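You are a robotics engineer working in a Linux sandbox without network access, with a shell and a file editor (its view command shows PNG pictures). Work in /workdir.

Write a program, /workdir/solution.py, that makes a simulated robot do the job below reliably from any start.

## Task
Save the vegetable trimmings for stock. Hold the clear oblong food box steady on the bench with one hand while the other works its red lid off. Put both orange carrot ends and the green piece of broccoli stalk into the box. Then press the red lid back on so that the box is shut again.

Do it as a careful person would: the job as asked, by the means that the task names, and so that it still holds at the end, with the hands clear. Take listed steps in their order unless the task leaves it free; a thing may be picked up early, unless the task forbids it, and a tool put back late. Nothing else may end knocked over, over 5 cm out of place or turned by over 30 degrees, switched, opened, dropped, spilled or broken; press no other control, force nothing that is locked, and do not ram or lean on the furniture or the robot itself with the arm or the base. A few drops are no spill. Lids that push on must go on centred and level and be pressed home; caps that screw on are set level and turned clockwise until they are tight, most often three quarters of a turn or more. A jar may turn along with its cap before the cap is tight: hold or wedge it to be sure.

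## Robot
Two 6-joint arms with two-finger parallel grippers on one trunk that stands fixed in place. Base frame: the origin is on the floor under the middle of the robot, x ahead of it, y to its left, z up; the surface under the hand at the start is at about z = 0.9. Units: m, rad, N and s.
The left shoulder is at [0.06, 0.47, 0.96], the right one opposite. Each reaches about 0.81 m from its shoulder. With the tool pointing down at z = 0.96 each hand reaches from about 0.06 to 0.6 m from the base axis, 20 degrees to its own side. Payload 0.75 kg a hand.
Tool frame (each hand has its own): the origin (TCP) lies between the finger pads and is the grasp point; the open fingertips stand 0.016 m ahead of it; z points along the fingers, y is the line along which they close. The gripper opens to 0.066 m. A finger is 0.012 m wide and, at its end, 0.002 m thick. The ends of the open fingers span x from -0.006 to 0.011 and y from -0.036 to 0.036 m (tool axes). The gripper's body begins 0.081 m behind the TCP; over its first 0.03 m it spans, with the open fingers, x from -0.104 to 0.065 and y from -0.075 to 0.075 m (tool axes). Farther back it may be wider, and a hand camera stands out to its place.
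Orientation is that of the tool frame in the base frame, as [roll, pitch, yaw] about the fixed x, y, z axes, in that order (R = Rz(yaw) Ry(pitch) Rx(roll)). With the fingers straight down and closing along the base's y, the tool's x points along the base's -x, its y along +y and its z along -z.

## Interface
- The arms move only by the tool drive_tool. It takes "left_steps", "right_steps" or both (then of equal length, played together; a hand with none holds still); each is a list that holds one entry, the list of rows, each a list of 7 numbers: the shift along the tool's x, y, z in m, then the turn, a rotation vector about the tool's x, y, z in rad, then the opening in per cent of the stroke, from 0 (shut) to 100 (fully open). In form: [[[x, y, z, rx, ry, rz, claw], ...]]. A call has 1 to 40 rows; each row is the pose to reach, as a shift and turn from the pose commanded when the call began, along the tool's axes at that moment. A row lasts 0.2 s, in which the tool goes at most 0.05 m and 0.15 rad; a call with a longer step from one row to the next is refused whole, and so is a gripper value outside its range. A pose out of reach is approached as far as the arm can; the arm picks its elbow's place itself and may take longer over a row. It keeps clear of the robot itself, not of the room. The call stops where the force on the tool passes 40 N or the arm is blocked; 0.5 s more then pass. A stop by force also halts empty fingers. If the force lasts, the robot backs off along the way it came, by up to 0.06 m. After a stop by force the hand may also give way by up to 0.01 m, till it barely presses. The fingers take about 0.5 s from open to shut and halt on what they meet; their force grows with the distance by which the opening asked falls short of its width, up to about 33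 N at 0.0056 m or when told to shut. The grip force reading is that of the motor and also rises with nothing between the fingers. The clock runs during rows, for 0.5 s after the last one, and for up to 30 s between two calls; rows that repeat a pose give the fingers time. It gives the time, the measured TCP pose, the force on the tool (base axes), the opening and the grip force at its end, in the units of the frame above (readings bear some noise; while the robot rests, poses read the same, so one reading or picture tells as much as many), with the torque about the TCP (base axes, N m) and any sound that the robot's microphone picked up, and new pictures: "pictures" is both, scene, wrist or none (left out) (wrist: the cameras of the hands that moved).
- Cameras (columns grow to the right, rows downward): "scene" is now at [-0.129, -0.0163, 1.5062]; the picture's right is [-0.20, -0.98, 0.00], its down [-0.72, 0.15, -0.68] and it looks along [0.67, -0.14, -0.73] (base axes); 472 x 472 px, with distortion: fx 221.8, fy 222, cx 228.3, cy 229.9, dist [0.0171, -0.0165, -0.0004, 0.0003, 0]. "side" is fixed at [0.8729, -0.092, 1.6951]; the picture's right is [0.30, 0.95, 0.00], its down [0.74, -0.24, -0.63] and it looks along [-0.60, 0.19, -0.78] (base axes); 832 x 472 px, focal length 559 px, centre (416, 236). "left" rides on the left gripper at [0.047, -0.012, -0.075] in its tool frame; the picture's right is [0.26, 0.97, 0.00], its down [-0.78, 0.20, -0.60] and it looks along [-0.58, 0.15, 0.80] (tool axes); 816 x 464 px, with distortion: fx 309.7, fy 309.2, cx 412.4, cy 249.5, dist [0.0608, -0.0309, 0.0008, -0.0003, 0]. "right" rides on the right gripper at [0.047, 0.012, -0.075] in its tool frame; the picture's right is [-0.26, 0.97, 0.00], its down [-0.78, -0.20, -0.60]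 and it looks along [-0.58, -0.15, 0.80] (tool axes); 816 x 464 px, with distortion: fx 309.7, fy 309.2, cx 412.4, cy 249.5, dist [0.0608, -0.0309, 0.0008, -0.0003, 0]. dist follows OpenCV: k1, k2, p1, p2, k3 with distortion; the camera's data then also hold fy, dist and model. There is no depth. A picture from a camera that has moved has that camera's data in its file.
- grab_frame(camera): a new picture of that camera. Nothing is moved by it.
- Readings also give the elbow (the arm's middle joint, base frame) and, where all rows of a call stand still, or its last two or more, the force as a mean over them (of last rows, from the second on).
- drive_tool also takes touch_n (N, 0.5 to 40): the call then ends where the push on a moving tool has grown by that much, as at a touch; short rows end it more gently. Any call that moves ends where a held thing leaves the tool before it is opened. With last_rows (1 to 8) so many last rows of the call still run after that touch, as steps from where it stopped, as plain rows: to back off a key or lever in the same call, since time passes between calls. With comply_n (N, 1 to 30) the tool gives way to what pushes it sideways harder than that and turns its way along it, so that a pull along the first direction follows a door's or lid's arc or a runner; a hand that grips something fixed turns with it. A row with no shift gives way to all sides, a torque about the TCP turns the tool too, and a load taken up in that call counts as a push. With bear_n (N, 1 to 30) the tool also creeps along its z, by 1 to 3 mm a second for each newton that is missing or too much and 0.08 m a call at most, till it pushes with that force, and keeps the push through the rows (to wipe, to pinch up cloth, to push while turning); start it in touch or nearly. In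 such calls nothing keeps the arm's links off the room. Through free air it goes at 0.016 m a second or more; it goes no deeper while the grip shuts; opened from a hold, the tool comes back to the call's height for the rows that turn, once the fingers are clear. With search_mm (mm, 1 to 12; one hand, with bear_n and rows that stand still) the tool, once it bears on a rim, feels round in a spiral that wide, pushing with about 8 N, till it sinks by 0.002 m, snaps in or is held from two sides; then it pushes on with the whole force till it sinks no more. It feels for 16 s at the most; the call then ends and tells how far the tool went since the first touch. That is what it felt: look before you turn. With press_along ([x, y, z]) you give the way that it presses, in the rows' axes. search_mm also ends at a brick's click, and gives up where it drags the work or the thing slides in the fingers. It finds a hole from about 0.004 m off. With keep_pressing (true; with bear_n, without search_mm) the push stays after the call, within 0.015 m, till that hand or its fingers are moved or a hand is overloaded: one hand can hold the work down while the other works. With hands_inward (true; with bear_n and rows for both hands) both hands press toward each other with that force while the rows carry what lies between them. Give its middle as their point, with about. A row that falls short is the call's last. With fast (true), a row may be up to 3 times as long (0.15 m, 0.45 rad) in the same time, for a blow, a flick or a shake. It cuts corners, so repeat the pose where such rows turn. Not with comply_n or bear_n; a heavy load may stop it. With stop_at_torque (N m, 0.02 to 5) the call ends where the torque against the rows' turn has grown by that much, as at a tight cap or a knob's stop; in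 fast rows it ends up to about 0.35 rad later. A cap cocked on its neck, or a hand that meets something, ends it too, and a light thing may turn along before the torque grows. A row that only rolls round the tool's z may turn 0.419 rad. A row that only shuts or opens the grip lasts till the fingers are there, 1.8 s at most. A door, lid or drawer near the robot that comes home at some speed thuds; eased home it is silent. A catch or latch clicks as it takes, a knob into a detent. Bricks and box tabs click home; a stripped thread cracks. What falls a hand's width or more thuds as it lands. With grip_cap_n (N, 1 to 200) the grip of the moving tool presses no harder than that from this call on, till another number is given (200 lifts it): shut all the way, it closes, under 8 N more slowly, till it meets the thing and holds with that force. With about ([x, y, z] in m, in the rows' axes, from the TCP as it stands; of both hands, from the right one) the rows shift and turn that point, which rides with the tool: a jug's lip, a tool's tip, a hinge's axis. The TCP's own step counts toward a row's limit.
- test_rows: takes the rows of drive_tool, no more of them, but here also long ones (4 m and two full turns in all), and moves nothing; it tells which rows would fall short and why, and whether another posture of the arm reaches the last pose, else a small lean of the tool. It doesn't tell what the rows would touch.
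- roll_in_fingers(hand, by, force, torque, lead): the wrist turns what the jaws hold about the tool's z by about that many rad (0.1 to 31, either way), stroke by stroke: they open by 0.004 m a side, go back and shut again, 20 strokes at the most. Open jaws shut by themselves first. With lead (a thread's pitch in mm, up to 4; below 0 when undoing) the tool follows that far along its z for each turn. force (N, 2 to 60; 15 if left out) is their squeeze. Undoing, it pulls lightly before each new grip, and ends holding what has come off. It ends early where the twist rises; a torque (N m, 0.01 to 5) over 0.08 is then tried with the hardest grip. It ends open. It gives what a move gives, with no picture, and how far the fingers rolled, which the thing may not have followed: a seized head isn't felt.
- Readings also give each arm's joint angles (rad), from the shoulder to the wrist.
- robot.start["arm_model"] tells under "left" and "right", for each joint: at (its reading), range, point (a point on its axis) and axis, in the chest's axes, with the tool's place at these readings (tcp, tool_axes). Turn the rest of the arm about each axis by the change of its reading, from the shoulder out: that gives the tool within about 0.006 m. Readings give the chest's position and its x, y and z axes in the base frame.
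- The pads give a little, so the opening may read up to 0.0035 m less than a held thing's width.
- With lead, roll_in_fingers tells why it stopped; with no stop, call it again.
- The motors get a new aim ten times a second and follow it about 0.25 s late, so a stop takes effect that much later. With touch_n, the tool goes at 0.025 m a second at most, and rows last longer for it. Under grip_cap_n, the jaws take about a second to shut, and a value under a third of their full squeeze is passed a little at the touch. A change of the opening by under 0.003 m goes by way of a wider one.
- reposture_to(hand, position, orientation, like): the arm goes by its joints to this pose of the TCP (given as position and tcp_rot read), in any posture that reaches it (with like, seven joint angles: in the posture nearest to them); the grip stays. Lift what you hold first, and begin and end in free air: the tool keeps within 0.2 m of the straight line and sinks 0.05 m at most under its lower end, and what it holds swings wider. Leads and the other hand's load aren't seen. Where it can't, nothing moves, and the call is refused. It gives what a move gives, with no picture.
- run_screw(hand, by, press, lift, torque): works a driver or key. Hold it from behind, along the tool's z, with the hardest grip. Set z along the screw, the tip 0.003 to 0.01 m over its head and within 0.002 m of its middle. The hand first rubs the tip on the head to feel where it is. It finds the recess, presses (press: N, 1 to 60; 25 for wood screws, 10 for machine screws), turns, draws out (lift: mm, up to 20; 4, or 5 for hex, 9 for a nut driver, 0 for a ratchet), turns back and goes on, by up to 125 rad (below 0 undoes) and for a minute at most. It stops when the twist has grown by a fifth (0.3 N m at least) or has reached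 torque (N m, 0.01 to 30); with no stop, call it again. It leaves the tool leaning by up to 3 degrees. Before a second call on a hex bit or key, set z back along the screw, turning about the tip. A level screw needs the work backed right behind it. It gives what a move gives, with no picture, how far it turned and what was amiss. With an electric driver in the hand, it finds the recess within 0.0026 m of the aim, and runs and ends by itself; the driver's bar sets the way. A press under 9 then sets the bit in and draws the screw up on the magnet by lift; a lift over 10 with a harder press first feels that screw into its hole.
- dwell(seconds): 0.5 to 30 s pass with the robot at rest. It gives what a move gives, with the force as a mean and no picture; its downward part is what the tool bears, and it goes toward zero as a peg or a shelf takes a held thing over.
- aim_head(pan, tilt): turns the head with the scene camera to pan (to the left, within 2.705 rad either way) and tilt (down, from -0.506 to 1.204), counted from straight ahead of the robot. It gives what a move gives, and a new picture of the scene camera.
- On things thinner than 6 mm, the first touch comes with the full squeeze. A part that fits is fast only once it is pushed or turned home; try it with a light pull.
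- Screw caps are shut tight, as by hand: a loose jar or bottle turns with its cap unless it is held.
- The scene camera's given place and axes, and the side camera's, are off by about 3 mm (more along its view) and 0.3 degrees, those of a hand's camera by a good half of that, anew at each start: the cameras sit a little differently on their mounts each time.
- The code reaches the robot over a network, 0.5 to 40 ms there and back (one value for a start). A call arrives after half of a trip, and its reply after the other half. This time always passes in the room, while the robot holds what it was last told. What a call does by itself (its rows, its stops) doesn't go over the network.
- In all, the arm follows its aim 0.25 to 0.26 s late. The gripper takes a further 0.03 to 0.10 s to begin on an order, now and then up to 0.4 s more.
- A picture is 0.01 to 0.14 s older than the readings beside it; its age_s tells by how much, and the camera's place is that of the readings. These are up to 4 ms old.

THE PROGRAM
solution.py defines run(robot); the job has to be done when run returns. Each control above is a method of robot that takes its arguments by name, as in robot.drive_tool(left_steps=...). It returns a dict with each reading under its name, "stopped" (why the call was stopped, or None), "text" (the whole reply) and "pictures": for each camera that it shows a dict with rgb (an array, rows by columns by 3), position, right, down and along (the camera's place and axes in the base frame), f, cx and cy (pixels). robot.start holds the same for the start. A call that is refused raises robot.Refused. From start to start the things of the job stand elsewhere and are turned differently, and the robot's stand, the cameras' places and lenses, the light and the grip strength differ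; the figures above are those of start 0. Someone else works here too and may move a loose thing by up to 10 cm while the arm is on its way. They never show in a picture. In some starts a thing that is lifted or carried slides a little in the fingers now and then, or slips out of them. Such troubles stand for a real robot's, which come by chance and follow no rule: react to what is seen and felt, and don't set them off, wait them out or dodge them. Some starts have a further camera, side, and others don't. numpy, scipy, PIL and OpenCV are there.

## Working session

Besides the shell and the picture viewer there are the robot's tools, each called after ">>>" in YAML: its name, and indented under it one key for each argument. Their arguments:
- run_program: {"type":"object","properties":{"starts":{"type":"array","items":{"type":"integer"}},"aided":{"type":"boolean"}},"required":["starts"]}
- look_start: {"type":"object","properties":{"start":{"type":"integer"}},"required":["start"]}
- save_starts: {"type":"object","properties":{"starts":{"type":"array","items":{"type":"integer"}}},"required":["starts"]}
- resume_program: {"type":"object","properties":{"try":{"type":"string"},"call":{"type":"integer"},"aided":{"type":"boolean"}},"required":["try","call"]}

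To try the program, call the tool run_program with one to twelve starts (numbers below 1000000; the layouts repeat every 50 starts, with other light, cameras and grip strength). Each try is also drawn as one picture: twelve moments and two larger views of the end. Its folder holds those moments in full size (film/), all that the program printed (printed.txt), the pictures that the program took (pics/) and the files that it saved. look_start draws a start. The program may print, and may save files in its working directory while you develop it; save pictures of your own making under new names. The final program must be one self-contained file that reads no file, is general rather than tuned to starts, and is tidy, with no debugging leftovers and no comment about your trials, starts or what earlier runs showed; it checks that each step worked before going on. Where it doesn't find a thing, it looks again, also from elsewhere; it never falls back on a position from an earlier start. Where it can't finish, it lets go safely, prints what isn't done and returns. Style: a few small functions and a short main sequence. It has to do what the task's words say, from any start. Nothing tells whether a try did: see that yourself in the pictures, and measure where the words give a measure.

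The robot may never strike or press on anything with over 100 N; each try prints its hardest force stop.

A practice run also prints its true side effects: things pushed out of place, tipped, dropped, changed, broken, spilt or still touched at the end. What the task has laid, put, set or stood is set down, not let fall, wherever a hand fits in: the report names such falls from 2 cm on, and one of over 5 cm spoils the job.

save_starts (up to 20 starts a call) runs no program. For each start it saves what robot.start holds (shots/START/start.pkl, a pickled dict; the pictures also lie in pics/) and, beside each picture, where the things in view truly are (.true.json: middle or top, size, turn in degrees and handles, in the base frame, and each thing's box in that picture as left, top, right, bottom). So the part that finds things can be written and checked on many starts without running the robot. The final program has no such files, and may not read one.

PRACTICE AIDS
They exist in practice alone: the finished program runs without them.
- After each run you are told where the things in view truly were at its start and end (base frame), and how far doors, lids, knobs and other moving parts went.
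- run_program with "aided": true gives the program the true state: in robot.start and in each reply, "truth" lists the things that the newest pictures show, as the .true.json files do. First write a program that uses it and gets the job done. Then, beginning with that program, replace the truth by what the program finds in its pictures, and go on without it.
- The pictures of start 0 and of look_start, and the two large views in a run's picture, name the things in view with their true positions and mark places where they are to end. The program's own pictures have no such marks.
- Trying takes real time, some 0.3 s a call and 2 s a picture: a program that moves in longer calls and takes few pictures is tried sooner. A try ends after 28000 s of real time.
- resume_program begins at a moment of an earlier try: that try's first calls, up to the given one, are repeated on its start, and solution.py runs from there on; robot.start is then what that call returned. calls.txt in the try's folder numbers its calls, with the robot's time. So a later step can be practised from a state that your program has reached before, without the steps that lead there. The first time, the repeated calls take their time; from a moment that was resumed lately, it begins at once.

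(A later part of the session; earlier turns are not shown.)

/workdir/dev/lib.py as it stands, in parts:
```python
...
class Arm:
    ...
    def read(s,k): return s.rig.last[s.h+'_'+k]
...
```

```bash
cd /workdir && cat dev/trace.py; echo ------; cat dev/e22.py; echo -----; cat L.sh; cat dev/sub.py; cat show.py; ls runs | tail -20
```

```text
# ---- dev tracing
import pickle as _pk, functools as _ft, time as _tm, traceback as _tb
np.set_printoptions(precision=4, suppress=True, linewidth=200)
_S = dict(calls=0, depth=0, views=[], pics=0)
def log(*a):
    with open('log.txt', 'a') as f: print('  ' * _S['depth'] + ' '.join(str(x) for x in a), file=f)
def _p(P): return '-' if P is None else '%s y%.1f t%.1f' % ((P.p * 1000).round(1), P.yaw_deg, np.degrees(np.arccos(min(1, abs(P.R[2, 2])))))
def _fmt(x):
    if isinstance(x, Pose): return _p(x)
    if isinstance(x, Thing): return x.kind.name[:3] + ' ' + _p(x.pose)
    if isinstance(x, Stock): return 'in[%s] out[%s]' % (_fmt(x.inside), _fmt(x.outside))
    if isinstance(x, (list, tuple)): return ', '.join(_fmt(y) for y in x)
    if isinstance(x, Hand): return x.name
    if isinstance(x, (int, float, str, np.floating)): return str(round(x, 4) if isinstance(x, float) else x)
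    return ''
def _wrap(name, show=True):
    f = globals()[name]
    @_ft.wraps(f)
    def g(*a, **k):
        if show: log('>', name, _fmt(a))
        _S['depth'] += show; t = _tm.process_time()
        try: r = f(*a, **k)
        except Trouble as e:
            log('!! TROUBLE', e) if not hasattr(e, 'seen') else 0; e.seen = 1; raise
        except Exception:
            log(_tb.format_exc()); raise
        finally: _S['depth'] -= show
        if r is not None or not show: log('=', name, _fmt(r), '(%.1fs)' % (_tm.process_time() - t) if _tm.process_time() - t > 2 else '')
        return r
    globals()[name] = g
for _n in 'find_box open_box fill_box shut_box let_go clear_the_way hold_box pinch_lid park_lid seat_lid press_lid take_stock move_aside put_in_box pick set_down take_loose_lid_off'.split():
    if _n in globals(): _wrap(_n)
for _n in 'spot_lid fit_lid fit_box see_trimming plan_drop free_spot grip_on_lid is_home'.split():
    if _n in globals(): _wrap(_n, False)
_call = Rig.call
def call(self, tool, **k):
    if tool == 'drive_tool' and _S.get('scene'): k['pictures'] = 'scene'
    r = _call(self, tool, **k); _S['calls'] += 1
    extra = [l for l in r['text'].split('\n') if 'heard' in l or 'short' in l or 'reach' in l]
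    if r.get('stopped') or extra: log('   [%d] **' % _S['calls'], r.get('stopped') or '', extra)
    T = r.get('truth')
    if T and r.get('pictures'):
        T = [t for t in T if t['name'] in ('lid', 'food box', 'carrot end', 'broccoli stalk')]
        s = ' | '.join('%s %s y%d t%d' % (t['name'][:3], (np.array(t['centre']) * 1000).round().astype(int), t['yaw'], t['tilt']) for t in T)
        if s != _S.get('truth'): log('   [%d] TRUE' % _S['calls'], s)
        _S['truth'] = s
    return r
Rig.call = call
_go = Hand.go
def go(self, goal, step=0.03, touching=False):
    _go(self, goal, step, touching); w = goal.way_to(self.pose)
    if step < 0.012 or np.abs(w[:3]).max() > 0.008: log('[%d] go' % _S['calls'], self.name, (goal.p * 1000).round(), 'off', (w[:3] * 1000).round(1), np.degrees(w[3:]).round(1), 'q', self.q[2:].round(2), 'w', self.width)
Hand.go = go
_jaws = Hand.jaws
def jaws(self, *a, **k):
    _jaws(self, *a, **k); log('[%d] jaws' % _S['calls'], self.name, _fmt(a), k, '->', self.width, self.reading('grip_force'))
Hand.jaws = jaws
_shove = Hand.shove
def shove(self, s):
    _shove(self, s); log('[%d] shove' % _S['calls'], _p(self.pose), self.reading('ft_force'), self.rig.left.width)
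Hand.shove = shove
_learn = Hand.learn_errors
def learn(self, *a):
    m = _learn(self, *a); log('errors', self.name, np.degrees(self.errors[:6]).round(1), (self.errors[6:] * 1000).round(1), 'miss %.1f' % m, 'mount %.2f' % self.mount_share); return m
Hand.learn_errors = learn
_look = Hand.look
def look(self):
    v = _look(self); _S['views'].append(dict(call=_S['calls'], hand=self.name, cam=(v.pose.p, v.pose.R), pose=(self.pose.p, self.pose.R), width=self.width, truth=self.rig.reply.get('truth'),
        box=None if self.rig.box is None else (self.rig.box.p, self.rig.box.R), lid=None if self.rig.lid is None else (self.rig.lid.p, self.rig.lid.R), shut=self.rig.shut))
    _pk.dump(_S['views'], open('views.pkl', 'wb')); log('[%d] look' % _S['calls'], self.name); return v
Hand.look = look

_persist = persist
def persist(rig, step, tries):
    if step is not let_go:
        H = lambda h: dict(errors=h.errors, mount=None if h.mount is None else (h.mount.p, h.mount.R), share=h.mount_share, sag=h.sag, opening=h.opening, command=(h.command.p, h.command.R))
        P = lambda p: None if p is None else (p.p, p.R)
        _pk.dump(dict(left=H(rig.left), right=H(rig.right), box=P(rig.box), lid=P(rig.lid), shut=rig.shut, stowed=rig.stowed, start={k: rig.robot.start[k] for k in ('arm_model', 'chest position', 'chest axes')}), open('state_%s_%d.pkl' % (step.__name__, _S['calls']), 'wb'))
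    return _persist(rig, step, tries)
def restore(robot, path):
    d = _pk.load(open(path, 'rb')); robot.start.update(d['start']); rig = Rig(robot)
    for h in (rig.left, rig.right):
        e = d[h.name]; h.errors, h.mount_share, h.sag, h.opening = e['errors'], e['share'], e['sag'], e['opening']
        h.mount = e['mount'] and Pose(*e['mount']); h.command = Pose(*e['command']) if e['command'] else h.command
    rig.box, rig.lid, rig.shut, rig.stowed = Pose(*d['box']), Pose(*d['lid']), d['shut'], d['stowed']
    return rig
------

def from_log(robot, run):
    st=_pk.load(open('/workdir/shots/%s/start.pkl'%run.split('start')[1],'rb'))
    for k in ('arm_model','chest position','chest axes'): robot.start.setdefault(k,st[k])
    rig=Rig(robot); L=open('/workdir/runs/%s/log.txt'%run).read(); L=L[:L.index('> shut_box')]
    for h in (rig.left,rig.right):
        l=[x for x in L.split('\n') if 'errors '+h.name in x][-1]; v=[float(x) for x in re.findall(r'-?\d+\.\d*',l)]
        h.errors=np.r_[np.radians(v[:6]),np.array(v[6:9])/1000]; h.sag[1]=-0.02*0
    v=[float(x) for x in re.findall(r'-?\d+\.\d*',[x for x in L.split('\n') if '= fit_box' in x][-1])]
    rig.box=on_bench(v[0]/1000,v[1]/1000,v[3]); rig.lid=rig.box@Pose([0.22,0,0.027]); rig.shut=False
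    return rig

def run(robot):
    rig=from_log(robot,open('/workdir/dev/cur.txt').read().strip()); hand=rig.right; rng=np.random.default_rng(int(rig.box.p[1]*-1000))
    find_lid(rig); home=rig.box
    for k in range(6):
      try:
        see_box(rig); dz=[0,0.0015,-0.0015][k%3]
        pinch_lid(hand,LOOSE_PINCH.moved(dz*UP),0.03); hand.rise()
        e=np.r_[rng.choice([-1,1],3)*[0.003,0.003,0.002],0,0,rng.choice([-1,1])*np.radians(2.5)]*(k>0)
        box=rig.box.moved(e[:3],e[3:]); over=hooked(box,*HOOK_PATH[0]).moved(0.025*UP)
        g1=grip_on_lid(hand,LOOSE_PINCH); hand.travel(over@g1); grip=grip_on_lid(hand,g1); hand.go(over@grip)
        for stage in HOOK_PATH: hand.go(hooked(box,*stage)@grip,step=0.003,touching=True)
        L=see_lid(hand,hand.pose@grip.inverse(),0.05); ok=is_home(L)
        f=lambda g:'%s %s'%((g.p*1000).round(1),np.degrees(LOOSE_PINCH.way_to(g)[3:]).round(1))
        print(k,'dz',dz,'err',(e[:3]*1000).round(),np.degrees(e[5]).round(1),'grip',f(g1),f(grip),'HOME' if ok else 'fail',_p(L))
        if ok: hand.go(home.moved(LID_SHUT*UP)@grip,step=0.003,touching=True); hand.go(hooked(home,0,0,-3,0,5)@grip,step=0.003,touching=True)
        else: hand.go(hooked(box,5,6,-3,7,11)@grip,step=0.003,touching=True)
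        rig.box=home if ok else rig.box
        park_lid(hand,home@Pose([0.22,0,0.027]),grip)
      except Trouble as t:
        print(k,t); persist(rig,let_go,3); take_loose_lid_off(rig)
-----
#!/bin/bash
# L.sh run from-regex nlines
sed -E 's/ +/ /g; s/\[ /[/g; s/ q \[[^]]*\]//; /\] look /d' runs/$1/log.txt | awk -v p="$2" '$0~p{f=1} f' | head -${3:-60} | cut -c1-${4:-190}
def sub(p,*pairs):
    s=open(p).read()
    for a,b in pairs:
        assert a in s,(p,a)
        s=s.replace(a,b)
    open(p,'w').write(s)
def between(p,a,b,new):
    s=open(p).read(); i=s.index(a); j=s.index(b,i) if b else len(s)
    open(p,'w').write(s[:i]+new+s[j:])
exec(open('/workdir/dev/o2.py').read())
# show.py out cols scale run:call ...
ims=[]
for a in sys.argv[4:]:
    r,cs=a.split(':'); r=glob.glob(f'runs/{r}')[0]; V=views(r)
    for c in cs.split(','):
        f=files(r)[int(c)]
        v=mkview(V[int(c)]) if int(c) in V else View(load(f)); im=bgr(v)
        for k in(CARROT,STALK):
            for th in find_things(v,k,BENCH): dots(im,v,th.pose@k.points,(255,0,0))
        d=V.get(int(c))
        if d and d['box'] and not d['shut']: dots(im,v,Pose(*d['box'])@box_edges(0)[0],(0,0,255))
        sc=float(sys.argv[3]); ims.append(label(cv2.resize(im,None,fx=sc,fy=sc,interpolation=cv2.INTER_AREA if sc<1 else cv2.INTER_CUBIC),r[5:]+' '+c))
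grid(ims,int(sys.argv[2]),sys.argv[1])
020_start14
020_start2
020_start25
021_start0
021_start2
022_start0
022_start10
022_start2
022_start3
023_start2
024_start12
024_start14
024_start2
024_start21
024_start4
024_start7
025_start12
025_start2
025_start5
026_start2
```

```bash
cd /workdir && cat runs/026_start2/printed.txt; ./L.sh 026_start2 'pinch_lid' 150 170
```

```text
0 the lid is not where it should be
1 dz 0.0015 err [-3.  3. -2.] 2.5 grip [-39.1 -43.3  -1.1] [-2.5 -0.1 -0.5] [-38.9 -43.3  -0.3] [-4.1 -0.1 -0.5] fail [ 316.6 -251.6  973.5] y-89.9 t4.1
2 the lid is not where it should be
3 dz 0 err [3. 3. 2.] 2.5 grip [-40.5 -43.4  -1.9] [-4.3  0.2 -0.6] [-40.4 -43.2  -1. ] [-5.2  0.1 -0.6] fail [ 330.1 -255.   979.4] y-87.2 t6.0
4 dz 0.0015 err [ 3. -3. -2.] -2.5 grip [-41.4 -43.3  -4.3] [-6.8 -0.9 -1.1] [-41.1 -43.2  -2.2] [-8.3 -0.8 -1.1] HOME [ 344.9 -259.4  970.6] y-90.8 t1.8
5 the lid is not where it should be
> pinch_lid right, [-39. -43.5 -3.7] y-173.1 t28.9, 0.03
 = fit_lid [324.4 -484.4 928.6] y-87.8 t1.2 
 [10] go right [271. -464. 960.] off [0.9 0.3 0.8] [0.1 -0.2 -0. ] w 0.03
 = fit_lid [324.3 -484.7 928.7] y-87.7 t0.8 
 [12] go right [275. -455. 941.] off [0.6 -0.9 0.2] [-0.1 -0.2 0.1] w 0.03
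 = fit_lid [324.2 -484.6 929. ] y-87.6 t0.8 
 [14] go right [279. -448. 925.] off [0.7 1.2 -0.4] [-0. 0.3 0.5] w 0.03
 [15] jaws right 0 {'force': 5, 'rows': 8} -> 0.0182 3.6
 [16] jaws right 0 {} -> 0.0108 33.2
 [18] TRUE foo [313 -255 930] y-91 t0 | car [311 -219 912] y-20 t0 | bro [310 -254 913] y179 t0 | car [310 -292 912] y-173 t0 | lid [328 -491 1003] y-87 t11
= fit_lid 
!! TROUBLE the lid is not where it should be
> let_go 
 [19] go right [280. -446. 924.] off [2.7 1.5 1. ] [0.4 0.2 -0.5] w 0.0108
 [20] jaws right 0.0198 {} -> 0.0198 0.0
 [21] go right [272. -465. 968.] off [0.9 0.8 1.2] [0.5 -0.2 -0.3] w 0.0198
 [24] jaws left 0.0749 {} -> 0.0659 0.1
> take_loose_lid_off 
 [25] TRUE foo [313 -255 930] y-91 t0 | car [311 -219 912] y-20 t0 | bro [310 -254 913] y179 t0 | car [310 -292 912] y-173 t0 | lid [335 -486 918] y-87 t0
 = spot_lid [326.2 -473.5 932.2] y-86.5 t0.0 
 = fit_lid [331. -480.5 928.4] y-86.9 t1.8 
= fit_box [306.9 -247.7 899.9] y-91.6 t0.1 
> pinch_lid right, [-39. -43.5 -2.2] y-173.1 t28.9, 0.03
 = fit_lid [331.1 -482.3 928.6] y-86.9 t1.4 
 [33] go right [278. -463. 963.] off [1.1 0.1 1.6] [0. -0.1 0.2] w 0.0296
 = fit_lid [330.8 -481.8 928.7] y-86.8 t0.8 
 [35] go right [281. -453. 942.] off [1.3 0.9 -0.5] [-0. -0.2 0.1] w 0.0296
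 = fit_lid [330.9 -481.6 929.2] y-86.9 t1.0 
 [37] go right [285. -445. 926.] off [0.7 -0.3 0.4] [-0.1 0.1 0.2] w 0.0296
 [38] jaws right 0 {'force': 5, 'rows': 8} -> 0.0125 6.6
 [39] jaws right 0 {} -> 0.0118 28.2
 [41] TRUE foo [313 -255 930] y-91 t0 | car [311 -219 912] y-20 t0 | bro [310 -254 913] y179 t0 | car [310 -292 912] y-173 t0 | lid [334 -488 999] y-86 t2
= fit_lid [328.3 -482.1 1009.3] y-86.5 t3.6 
= grip_on_lid [-39.1 -43.3 -1.1] y-174.7 t27.7 
 [44] TRUE foo [313 -255 930] y-91 t0 | car [311 -219 912] y-20 t0 | bro [310 -254 913] y179 t0 | car [310 -292 912] y-173 t0 | lid [299 -239 1010] y-89 t13
= fit_lid [293.7 -231.4 1019.8] y-89.0 t14.6 
= grip_on_lid [-38.9 -43.3 -0.3] y-175.5 t27.1 
[46] go right [250. -197. 976.] off [2.5 0.5 1.3] [-0.2 -0.1 -0.1] w 0.0116
[47] go right [250. -210. 976.] off [0.8 1.6 3.2] [0.4 -0.1 -0.1] w 0.0116
[48] go right [250. -215. 971.] off [1.7 1.5 4.2] [0.3 -0.4 -0.1] w 0.0116
[49] go right [265. -215. 971.] off [0.9 0.5 0.3] [0.2 0. -0.1] w 0.0116
[50] go right [270. -214. 969.] off [0.6 2. 2.1] [0.5 -0.2 0.3] w 0.011
[51] go right [270. -214. 961.] off [3.4 2.6 7.1] [0.9 -0.5 -0.3] w 0.0112
 [52] TRUE foo [323 -257 932] y-90 t3 | car [321 -221 914] y-19 t3 | bro [320 -256 915] y-180 t3 | car [322 -295 914] y-172 t3 | lid [321 -257 962] y-90 t5
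= fit_lid [316.6 -251.6 973.5] y-89.9 t4.1 
= is_home 
[53] go right [263. -209. 978.] off [1.5 0.6 3.6] [0.2 -0.2 -0. ] w 0.011
> park_lid right, [303.3 -467.6 927. ] y-90.8 t0.0, [-38.9 -43.3 -0.3] y-175.5 t27.1
 [54] go right [264. -209. 988.] off [-1.6 1.2 1.9] [0.3 0.1 0.5] w 0.011
 [55] go right [263. -207. 1004.] off [-0.5 0.1 1.4] [-0.1 -0.1 -0.1] w 0.011
 [56] go right [262. -207. 1025.] off [-0.3 -0.7 1.6] [0. 0. 0.2] w 0.011
 [57] TRUE foo [320 -257 930] y-89 t0 | car [317 -221 912] y-19 t0 | bro [317 -256 913] y-179 t0 | car [318 -295 912] y-172 t0 | lid [310 -251 1035] y-89 t17
 = fit_lid [303.7 -244.6 1045. ] y-89.1 t17.7 
 = grip_on_lid [-39.3 -43.3 -1.3] y-177.4 t26.3 
 [60] TRUE foo [320 -257 930] y-89 t0 | car [317 -221 912] y-19 t0 | bro [317 -256 913] y-179 t0 | car [318 -295 912] y-172 t0 | lid [308 -472 938] y-91 t1
 = fit_lid [303.7 -467.2 947.9] y-90.8 t0.3 
 = grip_on_lid [-39.3 -43.3 -1.1] y-177.4 t26.2 
 [61] go right [261. -428. 925.] off [1.3 0.6 0.7] [-0.1 -0.1 0.2] w 0.0112
 [62] jaws right 0.0202 {} -> 0.0201 0.1
 [63] go right [256. -448. 968.] off [-1.3 -0.2 -1. ] [-0.4 -0.6 0.1] w 0.0201
 [66] TRUE foo [320 -257 930] y-89 t0 | car [317 -221 912] y-19 t0 | bro [317 -256 913] y-179 t0 | car [318 -295 912] y-172 t0 | lid [310 -472 918] y-90 t0
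= fit_box [315.5 -250.6 898.6] y-90.0 t0.2 
> pinch_lid right, [-39. -43.5 -5.2] y-173.1 t28.9, 0.03
 = fit_lid [306.1 -468. 928.6] y-90.3 t0.7 
 [70] go right [254. -445. 959.] off [0.9 -0.8 -0. ] [-0.1 -0.1 0.3] w 0.0302
 = fit_lid [305.8 -467.9 928.5] y-90.3 t0.8 
 [72] go right [258. -436. 939.] off [1.3 0.1 0.6] [0.1 0.1 0.2] w 0.0302
 = fit_lid [305.8 -467.6 929.2] y-90.1 t0.9 
 [74] go right [262. -429. 923.] off [0.7 -0.1 0.3] [-0.1 -0.2 -0.1] w 0.0302
 [75] jaws right 0 {'force': 5, 'rows': 8} -> 0.0205 4.5
 [76] jaws right 0 {} -> 0.011 33.0
 [78] TRUE foo [320 -257 930] y-89 t0 | car [317 -221 912] y-19 t0 | bro [317 -256 913] y-179 t0 | car [318 -295 912] y-172 t0 | lid [310 -474 1005] y-90 t11
= fit_lid 
!! TROUBLE the lid is not where it should be
> let_go 
 [79] go right [264. -427. 923.] off [2.6 1.7 0.4] [0.4 0.1 0.2] w 0.011
 [80] jaws right 0.02 {} -> 0.0201 0.1
 [81] go right [255. -446. 967.] off [1.2 0.8 -0.5] [0.1 -0.3 -0.1] w 0.0201
 [84] jaws left 0.0749 {} -> 0.0659 0.3
> take_loose_lid_off 
 [85] TRUE foo [320 -257 930] y-89 t0 | car [317 -221 912] y-19 t0 | bro [317 -256 913] y-179 t0 | car [318 -295 912] y-172 t0 | lid [317 -468 918] y-89 t0
 = spot_lid [311.5 -457.8 930.3] y-87.3 t0.0 
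 = fit_lid [313.7 -462.3 928.3] y-89.0 t1.5 
= fit_box [314.7 -251. 899.4] y-89.5 t0.2 
> pinch_lid right, [-39. -43.5 -3.7] y-173.1 t28.9, 0.03
 = fit_lid [313.8 -463.7 928.7] y-88.9 t1.2 
 [93] go right [261. -442. 960.] off [0.3 -0.3 -0.7] [-0. 0.2 0. ] w 0.0298
 = fit_lid [313.8 -463.8 928.7] y-88.7 t0.7 
 [95] go right [265. -433. 941.] off [1.2 0.5 0.9] [-0.3 0. 0.4] w 0.0298
 = fit_lid [313.6 -463.6 929.2] y-88.7 t0.7 
 [97] go right [269. -426. 925.] off [0.5 0.2 -0.3] [0. 0. -0.] w 0.0298
 [98] jaws right 0 {'force': 5, 'rows': 8} -> 0.0156 3.7
 [99] jaws right 0 {} -> 0.0116 33.2
 [101] TRUE foo [320 -257 930] y-89 t0 | car [317 -221 912] y-19 t0 | bro [317 -256 913] y-179 t0 | car [318 -295 912] y-172 t0 | lid [318 -468 1001] y-88 t5
= fit_lid [312.9 -462.6 1011.2] y-87.9 t5.7 
= grip_on_lid [-40.5 -43.4 -1.9] y-175.7 t27.2 
[102] go right [262. -201. 1005.] off [8.9 -4.1 -1.7] [-1.5 -0.7 -0.9] w 0.0114
 [104] TRUE foo [320 -257 930] y-89 t0 | car [317 -221 912] y-19 t0 | bro [317 -256 913] y-179 t0 | car [318 -295 912] y-172 t0 | lid [312 -243 1013] y-87 t13
= fit_lid [306.3 -236.2 1022.5] y-87.1 t14.0 
= grip_on_lid [-40.4 -43.2 -1. ] y-176.1 t26.8 
[106] go right [262. -201. 980.] off [1.1 0.3 0.7] [-0.2 0. -0.1] w 0.011
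[107] go right [263. -214. 980.] off [0.1 0.7 3.6] [0.5 -0.5 -0.2] w 0.011
[108] go right [263. -218. 974.] off [1.4 0.6 4. ] [0.5 -0.6 -0.4] w 0.011
[109] go right [278. -218. 974.] off [-0.4 0.9 0.7] [0.4 -0.3 -0.3] w 0.011
[110] go right [283. -217. 972.] off [-0.6 1.4 2.3] [0.7 -0.2 0.1] w 0.011
[111] go right [283. -217. 964.] off [2.4 2.2 7.8] [1.2 -1. 0. ] w 0.011
 [112] TRUE foo [336 -258 930] y-88 t0 | car [332 -222 912] y-18 t0 | bro [333 -257 913] y-179 t0 | car [335 -296 912] y-171 t0 | lid [335 -259 967] y-87 t8
= fit_lid [330.1 -255. 979.4] y-87.2 t6.0 
= is_home 
[113] go right [275. -212. 982.] off [0.9 -0.3 3.5] [0.6 -0.3 -0.4] w 0.011
> park_lid right, [303.3 -467.6 927. ] y-90.8 t0.0, [-40.4 -43.2 -1. ] y-176.1 t26.8
 [114] go right [276. -213. 991.] off [-0.8 -0.3 1.4] [0.2 -0.3 0.1] w 0.011
 [115] go right [275. -213. 1006.] off [-1.1 -0.1 0.8] [0.5 -0.3 -0.1] w 0.011
 [116] go right [274. -213. 1027.] off [-1.4 -0.8 1.4] [0.5 -0.3 -0.1] w 0.011
 [117] TRUE foo [336 -258 930] y-88 t0 | car [332 -222 912] y-18 t0 | bro [333 -257 913] y-178 t0 | car [335 -296 912] y-171 t0 | lid [322 -258 1037] y-87 t20
 = fit_lid [314.9 -251.7 1047. ] y-87.5 t19.7 
 = grip_on_lid [-40.5 -43.3 -1.8] y-178.9 t23.1 
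 [120] TRUE foo [336 -258 930] y-88 t0 | car [332 -222 912] y-18 t0 | bro [333 -257 913] y-178 t0 | car [335 -296 912] y-171 t0 | lid [308 -472 937] y-91 t1
 = fit_lid [303.5 -467.6 947.6] y-90.7 t0.9 
 = grip_on_lid [-40.9 -43.4 -2.2] y-178.8 t22.7 
 [121] go right [261. -426. 924.] off [1.6 1.4 2. ] [0.2 -0.1 -0.2] w 0.011
 [122] jaws right 0.02 {} -> 0.0199 0.1
 [123] go right [259. -443. 969.] off [-0.7 1. 0. ] [-0.3 -0.7 -0.2] w 0.0199
 [126] TRUE foo [336 -258 930] y-88 t0 | car [332 -222 912] y-18 t0 | bro [333 -257 913] y-178 t0 | car [335 -296 912] y-171 t0 | lid [311 -471 918] y-91 t0
= fit_box [329.5 -251.5 900.9] y-87.4 t0.3 
> pinch_lid right, [-39. -43.5 -2.2] y-173.1 t28.9, 0.03
 = fit_lid [307.6 -467.1 928. ] y-90.7 t0.4 
 [130] go right [255. -444. 961.] off [0.4 -0.3 0.8] [-0. -0.1 -0.1] w 0.03
 = fit_lid [307.5 -466.8 928.6] y-90.8 t0.9 
 [132] go right [260. -435. 942.] off [0.5 -0.4 0.2] [-0.1 0. 0.1] w 0.03
 = fit_lid [307.3 -466.7 929.1] y-90.7 t1.1 
 [134] go right [264. -427. 926.] off [0.5 1.3 -0.5] [-0.2 -0.1 0.3] w 0.03
 [135] jaws right 0 {'force': 5, 'rows': 8} -> 0.0131 3.6
 [136] jaws right 0 {} -> 0.011 33.1
 [138] TRUE foo [336 -258 930] y-88 t0 | car [332 -222 912] y-18 t0 | bro [333 -257 913] y-178 t0 | car [335 -296 912] y-171 t0 | lid [312 -473 1003] y-89 t9
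= fit_lid [305.8 -468. 1015. ] y-89.5 t8.1 
= grip_on_lid [-41.4 -43.3 -4.3] y-177.3 t25.3 
 [141] TRUE foo [336 -258 930] y-88 t0 | car [332 -222 912] y-18 t0 | bro [333 -257 913] y-178 t0 | car [335 -296 912] y-171 t0 | lid [328 -249 1006] y-90 t14
= fit_lid [322.4 -242.4 1016.7] y-90.1 t14.3 
= grip_on_lid [-41.1 -43.2 -2.2] y-177.9 t25.0 
[143] go right [279. -204. 974.] off [1.3 0. 0.7] [-0. -0. -0.1] w 0.011
[144] go right [279. -217. 974.] off [0.9 0.8 2.3] [0.5 -0.2 -0. ] w 0.011
[145] go right [279. -222. 969.] off [1.5 1.5 3.7] [0.4 -0.6 -0. ] w 0.011
[146] go right [294. -222. 969.] off [-1.2 0.3 -1.2] [0.2 0.3 0.1] w 0.011
[147] go right [299. -222. 967.] off [0.1 1.9 2.3] [0.7 -0.1 -0.2] w 0.011
[148] go right [299. -222. 959.] off [3. 3.7 8.5] [1.3 -0.9 0. ] w 0.011
 [149] TRUE foo [348 -266 930] y-90 t0 | car [346 -229 912] y-20 t0 | bro [345 -264 913] y179 t0 | car [346 -303 913] y-173 t0 | lid [349 -265 960] y-91 t2
= fit_lid [344.9 -259.4 970.6] y-90.8 t1.8 
= is_home 
[150] go right [264. -206. 966.] off [2.5 1.5 4. ] [0.6 -0.6 0.3] w 0.011
```

```bash
cd /workdir && ./L.sh 022_start0 '> shut_box' 70 170; cat t27.py
```

```text
> shut_box 
 > take_loose_lid_off 
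 = spot_lid [370.2 -384.1 926.7] y-89.4 t0.0 
 = fit_lid [369.9 -384.6 925. ] y-89.5 t1.8 
 > seat_lid 
 = spot_lid [370.1 -384. 926.7] y-89.4 t0.0 
 = fit_lid [369.9 -384.8 925.2] y-89.4 t1.7 
 = fit_box [348.5 -146.7 899.5] y-87.8 t0.3 
 > pinch_lid right, 1, 0.03
 = fit_lid [369.7 -385. 924.6] y-89.8 t1.7 
 [158] go right [327. -363. 957.] off [1.3 0.9 0.6] [0.2 0.1 0.4] w 0.03
 = fit_lid [369.4 -385.2 925.3] y-89.8 t1.5 
 [160] go right [326. -354. 938.] off [-0.7 -0.6 1.4] [-0.1 0.1 -0. ] w 0.03
 = fit_lid [369.3 -385.1 925.7] y-89.7 t1.4 
 [162] go right [326. -346. 922.] off [2. 0. 2.3] [-0.1 -0.7 0.1] w 0.0295
 [163] jaws right 0 {'force': 5, 'rows': 8} -> 0.0 1.3
 [164] jaws right 0 {} -> 0.0 1.1
 !! TROUBLE the fingers have missed the lid's rim
> let_go 
 [165] jaws right 0.009 {} -> 0.0079 0.1
 [166] go right [327. -366. 967.] off [-0.9 0.4 -2.4] [-0.2 -0.1 -0.2] w 0.0079
 [169] jaws left 0.075 {} -> 0.066 0.1
> shut_box 
 > take_loose_lid_off 
 [170] TRUE foo [356 -147 930] y-88 t0 | car [355 -124 912] y-157 t0 | bro [352 -168 924] y-93 t32 | car [357 -188 912] y-31 t0 | lid [384 -383 918] y-91 t0
 = spot_lid [375.8 -382.7 928.8] y-90.4 t0.0 
 = fit_lid [377.4 -384. 924.7] y-90.8 t1.5 
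 > seat_lid 
 = spot_lid [377.9 -384.7 926. ] y-90.6 t0.0 
 = fit_lid [377.2 -384.7 925.1] y-90.7 t1.5 
 = fit_box [348.9 -147.7 898.9] y-88.0 t0.1 
 > pinch_lid right, 1, 0.03
 = fit_lid [376.6 -384.9 924.4] y-91.0 t1.7 
 [181] go right [334. -362. 957.] off [0.6 0.9 0.2] [0. -0.4 -0.1] w 0.03
 = fit_lid [376.7 -384.9 925.5] y-90.9 t1.5 
 [183] go right [334. -353. 938.] off [-0.2 -0.6 2.1] [-0.3 -0. -0.2] w 0.03
 = fit_lid [376.5 -385.1 925.9] y-90.8 t1.4 
 [185] go right [333. -345. 922.] off [1.3 -0.6 2. ] [0.3 -0.3 0.2] w 0.0295
 [186] jaws right 0 {'force': 5, 'rows': 8} -> 0.0 8.4
 [187] jaws right 0 {} -> 0.0 7.9
 !! TROUBLE the fingers have missed the lid's rim
> let_go 
 [188] jaws right 0.009 {} -> 0.0079 0.0
 [189] go right [334. -365. 967.] off [0. 0.1 -0.7] [0.2 0.3 0.1] w 0.0079
 [192] jaws left 0.075 {} -> 0.066 0.1
> shut_box 
 > take_loose_lid_off 
 [193] TRUE foo [356 -147 930] y-88 t0 | car [355 -124 912] y-157 t0 | bro [352 -168 924] y-93 t32 | car [357 -188 912] y-31 t0 | lid [391 -381 918] y-91 t0
 = spot_lid [384.6 -381.8 926.6] y-90.0 t0.0 
 = fit_lid [384.6 -382.1 925. ] y-90.8 t1.6 
 > seat_lid 
 = spot_lid [385.6 -382.6 925. ] y-90.4 t0.0 
 = fit_lid [384.3 -382.4 925.3] y-90.9 t1.7 
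 = fit_box [348.1 -147.3 899.3] y-87.9 t0.4 
 > pinch_lid right, 1, 0.03
 = fit_lid [384. -382.5 925.1] y-91.1 t1.8 
 [204] go right [342. -359. 958.] off [-0. 1.5 -0.1] [0. -0. 0.3] w 0.03
 = fit_lid [383.8 -382.8 925.7] y-91.0 t1.7 
 [206] go right [341. -350. 939.] off [0.1 -1.9 1. ] [-0.2 0.1 -0.1] w 0.03
 = fit_lid [383.9 -383. 925.8] y-91.0 t1.5 
 [208] go right [341. -343. 922.] off [0.4 0.3 2.3] [0.3 -0.6 -0.2] w 0.0298
 [209] jaws right 0 {'force': 5, 'rows': 8} -> 0.0 5.3
 [210] jaws right 0 {} -> 0.0 4.6
 !! TROUBLE the fingers have missed the lid's rim
> let_go 
 [211] jaws right 0.009 {} -> 0.0079 0.0
 [212] go right [339. -362. 967.] off [-2.3 1.4 -1.4] [0.2 0.1 -0.2] w 0.0079
 [215] jaws left 0.075 {} -> 0.066 0.1
> shut_box 
 > take_loose_lid_off 
exec(open('/workdir/dev/o2.py').read())
# t27.py out cols scale run:calls  -- lid fits
ims=[]
for a in sys.argv[4:]:
  r,cs=a.split(':'); V=views(glob.glob('runs/'+r)[0])
  for c in map(int,cs.split(',')):
    d=V[c]; v=mkview(d); P=Pose(*d['pose']); lid=Pose(*d['lid']) if d['width']>0.015 or d['width']<0.004 else P@END_PINCH.inverse()
    fits=[]; fe=fit_edges
    def rec(*a,**k):
        f=fe(*a,**k); fits.append(f); return f
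    fit_edges=rec; L=fit_lid(v,lid,P.p,0.06); fit_edges=fe
    f=max(fits,key=lambda f:f.hits); print(r,c,[(int(f.hits),round(float(f.share),2)) for f in fits],(lid.way_to(f.pose)[:3]*1000).round(1),np.degrees(lid.way_to(f.pose)[3:]).round(1))
    s=float(sys.argv[3]); im=cv2.resize(bgr(v),None,fx=s,fy=s,interpolation=cv2.INTER_CUBIC)
    for Q,col in((lid,(255,0,0)),(f.pose,(0,255,0))): dots(im,v,Q@lid_edges(Q.inverse()@v.pose.p)[0],col,s+1e-6)
    ims.append(label(im,'%s %d'%(r,c)))
grid(ims,int(sys.argv[2]),sys.argv[1])
```

```bash
cd /workdir && head -5 runs/026_start2/calls.txt; ls runs/026_start2; cat dev/o2.py; python3 show.py v/a.png 2 0.8 '026_start2:41,44,52,112'
```

```text
1 0.1 s grab_frame
2 2.3 s drive_tool
3 2.4 s grab_frame
4 4.0 s drive_tool
5 4.0 s grab_frame
calls.txt
film
film.png
log.txt
pics
printed.txt
solution.py
views.pkl
import json,sys,glob,os,pickle,time
exec(''.join(open('/workdir/src/'+f).read() for f in sorted(os.listdir('/workdir/src')) if f.endswith('.py')))
np.set_printoptions(precision=4, suppress=True, linewidth=170)
def load(f):
    pic=json.load(open(f.replace('.png','.json'))); pic['rgb']=cv2.imread(f)[...,::-1].copy(); return pic
def grid(ims,cols,f):
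    H=max(i.shape[0] for i in ims); W=max(i.shape[1] for i in ims)
    ims=[cv2.copyMakeBorder(i,0,H-i.shape[0],0,W-i.shape[1],0) for i in ims]
    while len(ims)%cols: ims.append(np.zeros_like(ims[0]))
    cv2.imwrite(f,np.vstack([np.hstack(ims[i:i+cols]) for i in range(0,len(ims),cols)]))
def TRUE(s):
    out={}
    for f in glob.glob(f'/workdir/shots/{s}/pics/*.true.json'):
        for t in json.load(open(f))['things']: out[(t['name'],tuple(t.get('centre',t.get('top',[0,0,0]))))]=t
    return list(out.values())
def bgr(view): return np.clip(view.rgb[...,::-1],0,255).astype(np.uint8).copy()
def dots(im,view,pts,col=(0,255,0),s=1):
    for a in view.project(pts):
        if np.abs(a).max()<5000: cv2.circle(im,tuple(int(round(x)) for x in (a+.5)*s-.5),1 if s>1 else 0,col,-1)
    return im
def files(run):
    cs=[int(l.split()[0]) for l in open(f'{run}/calls.txt') if 'grab_frame' in l or 'aim_head' in l]
    fs=sorted((f for f in glob.glob(f'{run}/pics/*.png') if '/000_' not in f),key=lambda f:int(os.path.basename(f).split('_')[0]))
    return dict(zip(cs,fs))
def views(run):
    F=files(run); out={}
    for d in pickle.load(open(f'{run}/views.pkl','rb')):
        if d['call'] in F: d['file']=F[d['call']]; out[d['call']]=d
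    return out
def mkview(d):
    v=View(load(d['file'])); v.pose=Pose(*d['cam']); P=Pose(*d['pose'])
    for side in (1,-1): v.hide(P@np.vstack(finger_corners(side,d['width'],(0,0.03,0.06))))
    return v
def label(im,t): cv2.putText(im,str(t),(6,22),0,0.7,(0,255,255),2); return imTraceback (most recent call last):
  File "/workdir/show.py", line 7, in <module>
    f=files(r)[int(c)]
      ~~~~~~~~^^^^^^^^
KeyError: 44
```

View /workdir/v/a.png

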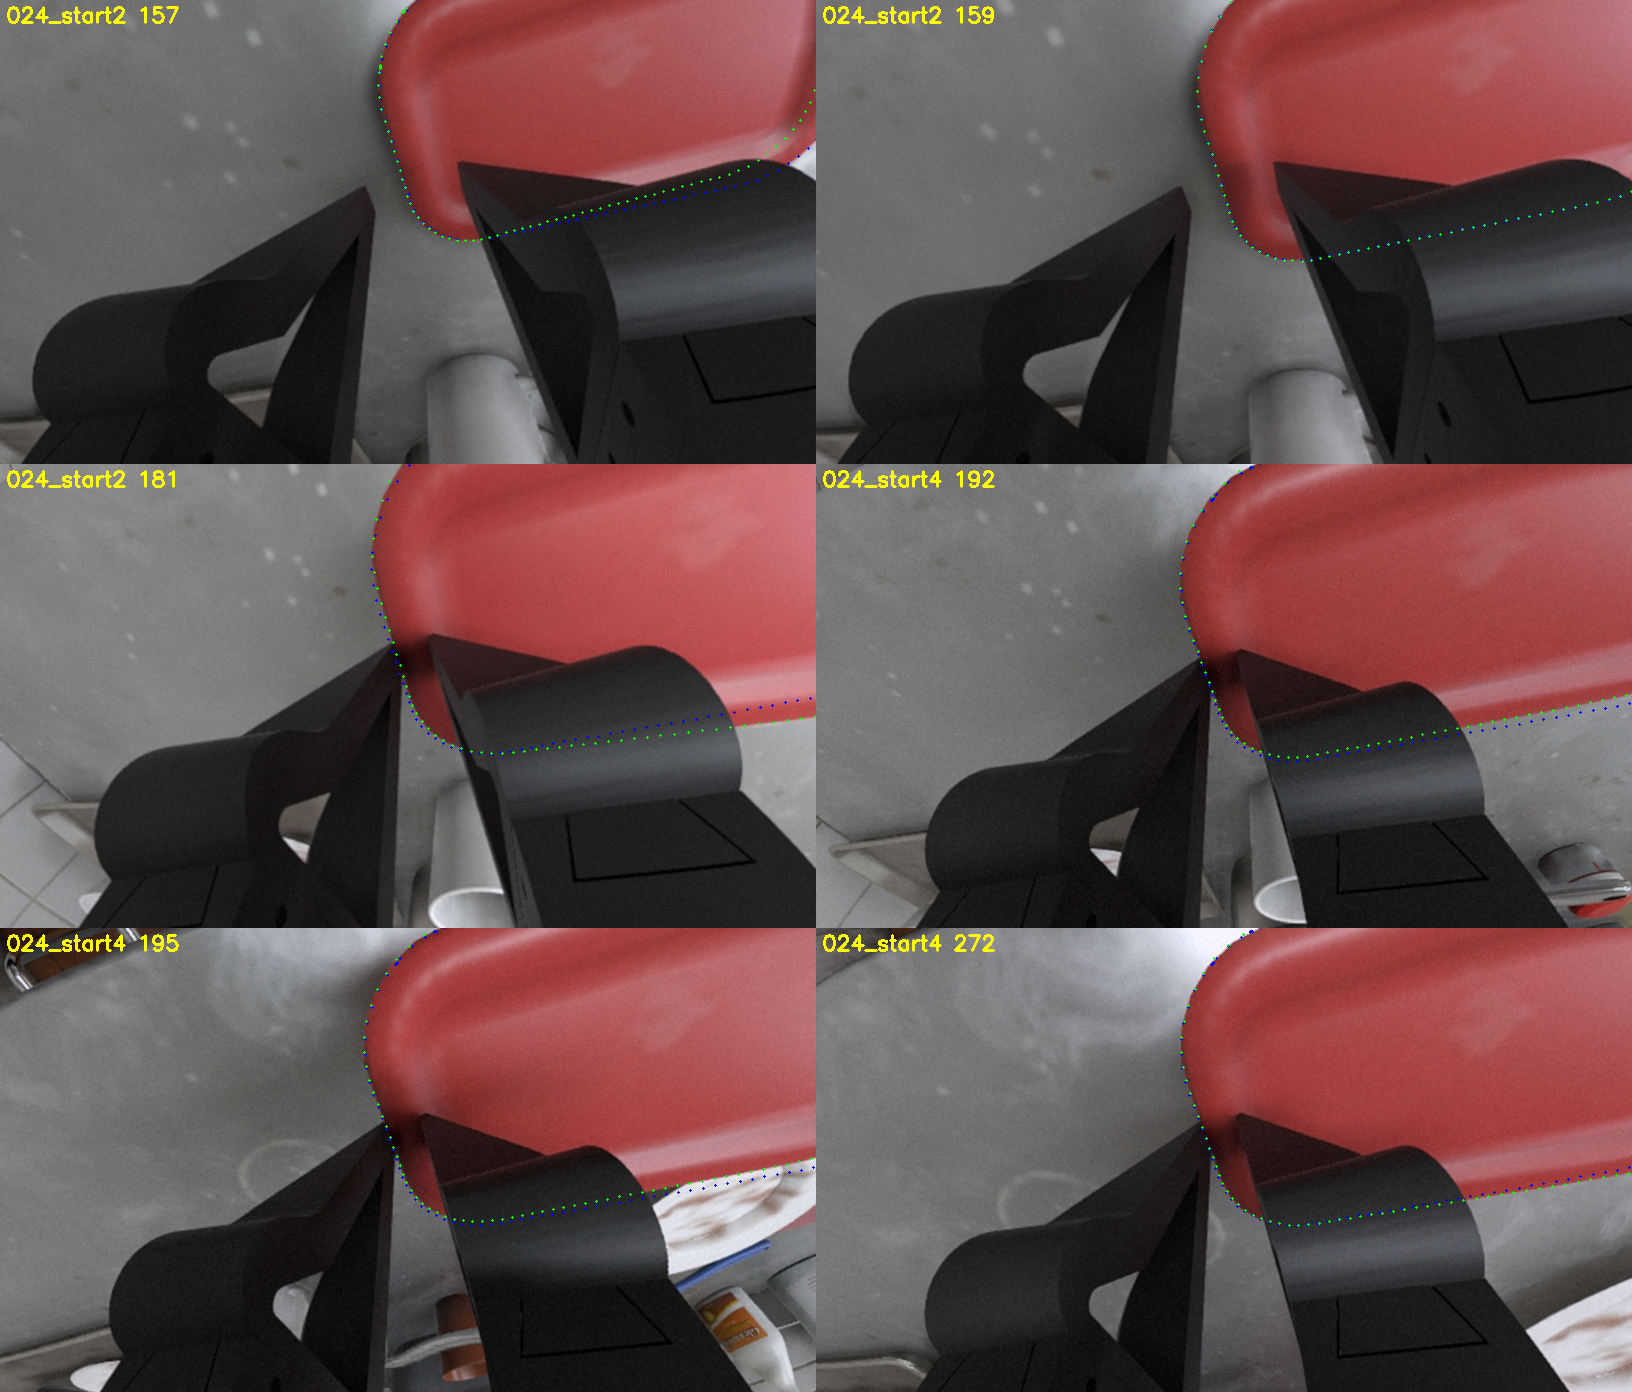

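```bash
cd /workdir && wc -l runs/026_start2/calls.txt; ls runs/026_start2/pics | grep png | head -8;  ls runs/026_start2/pics | grep -c png; grep -c 'grab_frame' runs/026_start2/calls.txt; grep -c look runs/026_start2/log.txt
python3 - <<'E'
import re
s=open('/workdir/dev/o2.py').read()
s=s.replace("""    return dict(zip(cs,fs))""","""    skip=int(open(f'{run}/skip.txt').read()) if os.path.exists(f'{run}/skip.txt') else 0
    cs=[c-skip for c in cs if c>skip]
    return dict(zip(cs[::-1],fs[::-1]))""")
open('/workdir/dev/o2.py','w').write(s)
E
echo 146 > runs/026_start2/skip.txt; python3 show.py v/a.png 2 0.8 '026_start2:41,44,52,112'
```

```text
331 runs/026_start2/calls.txt
175_right.png
178_scene.png
180_right.png
182_right.png
185_right.png
187_right.png
189_right.png
195_right.png
51
92
46
```

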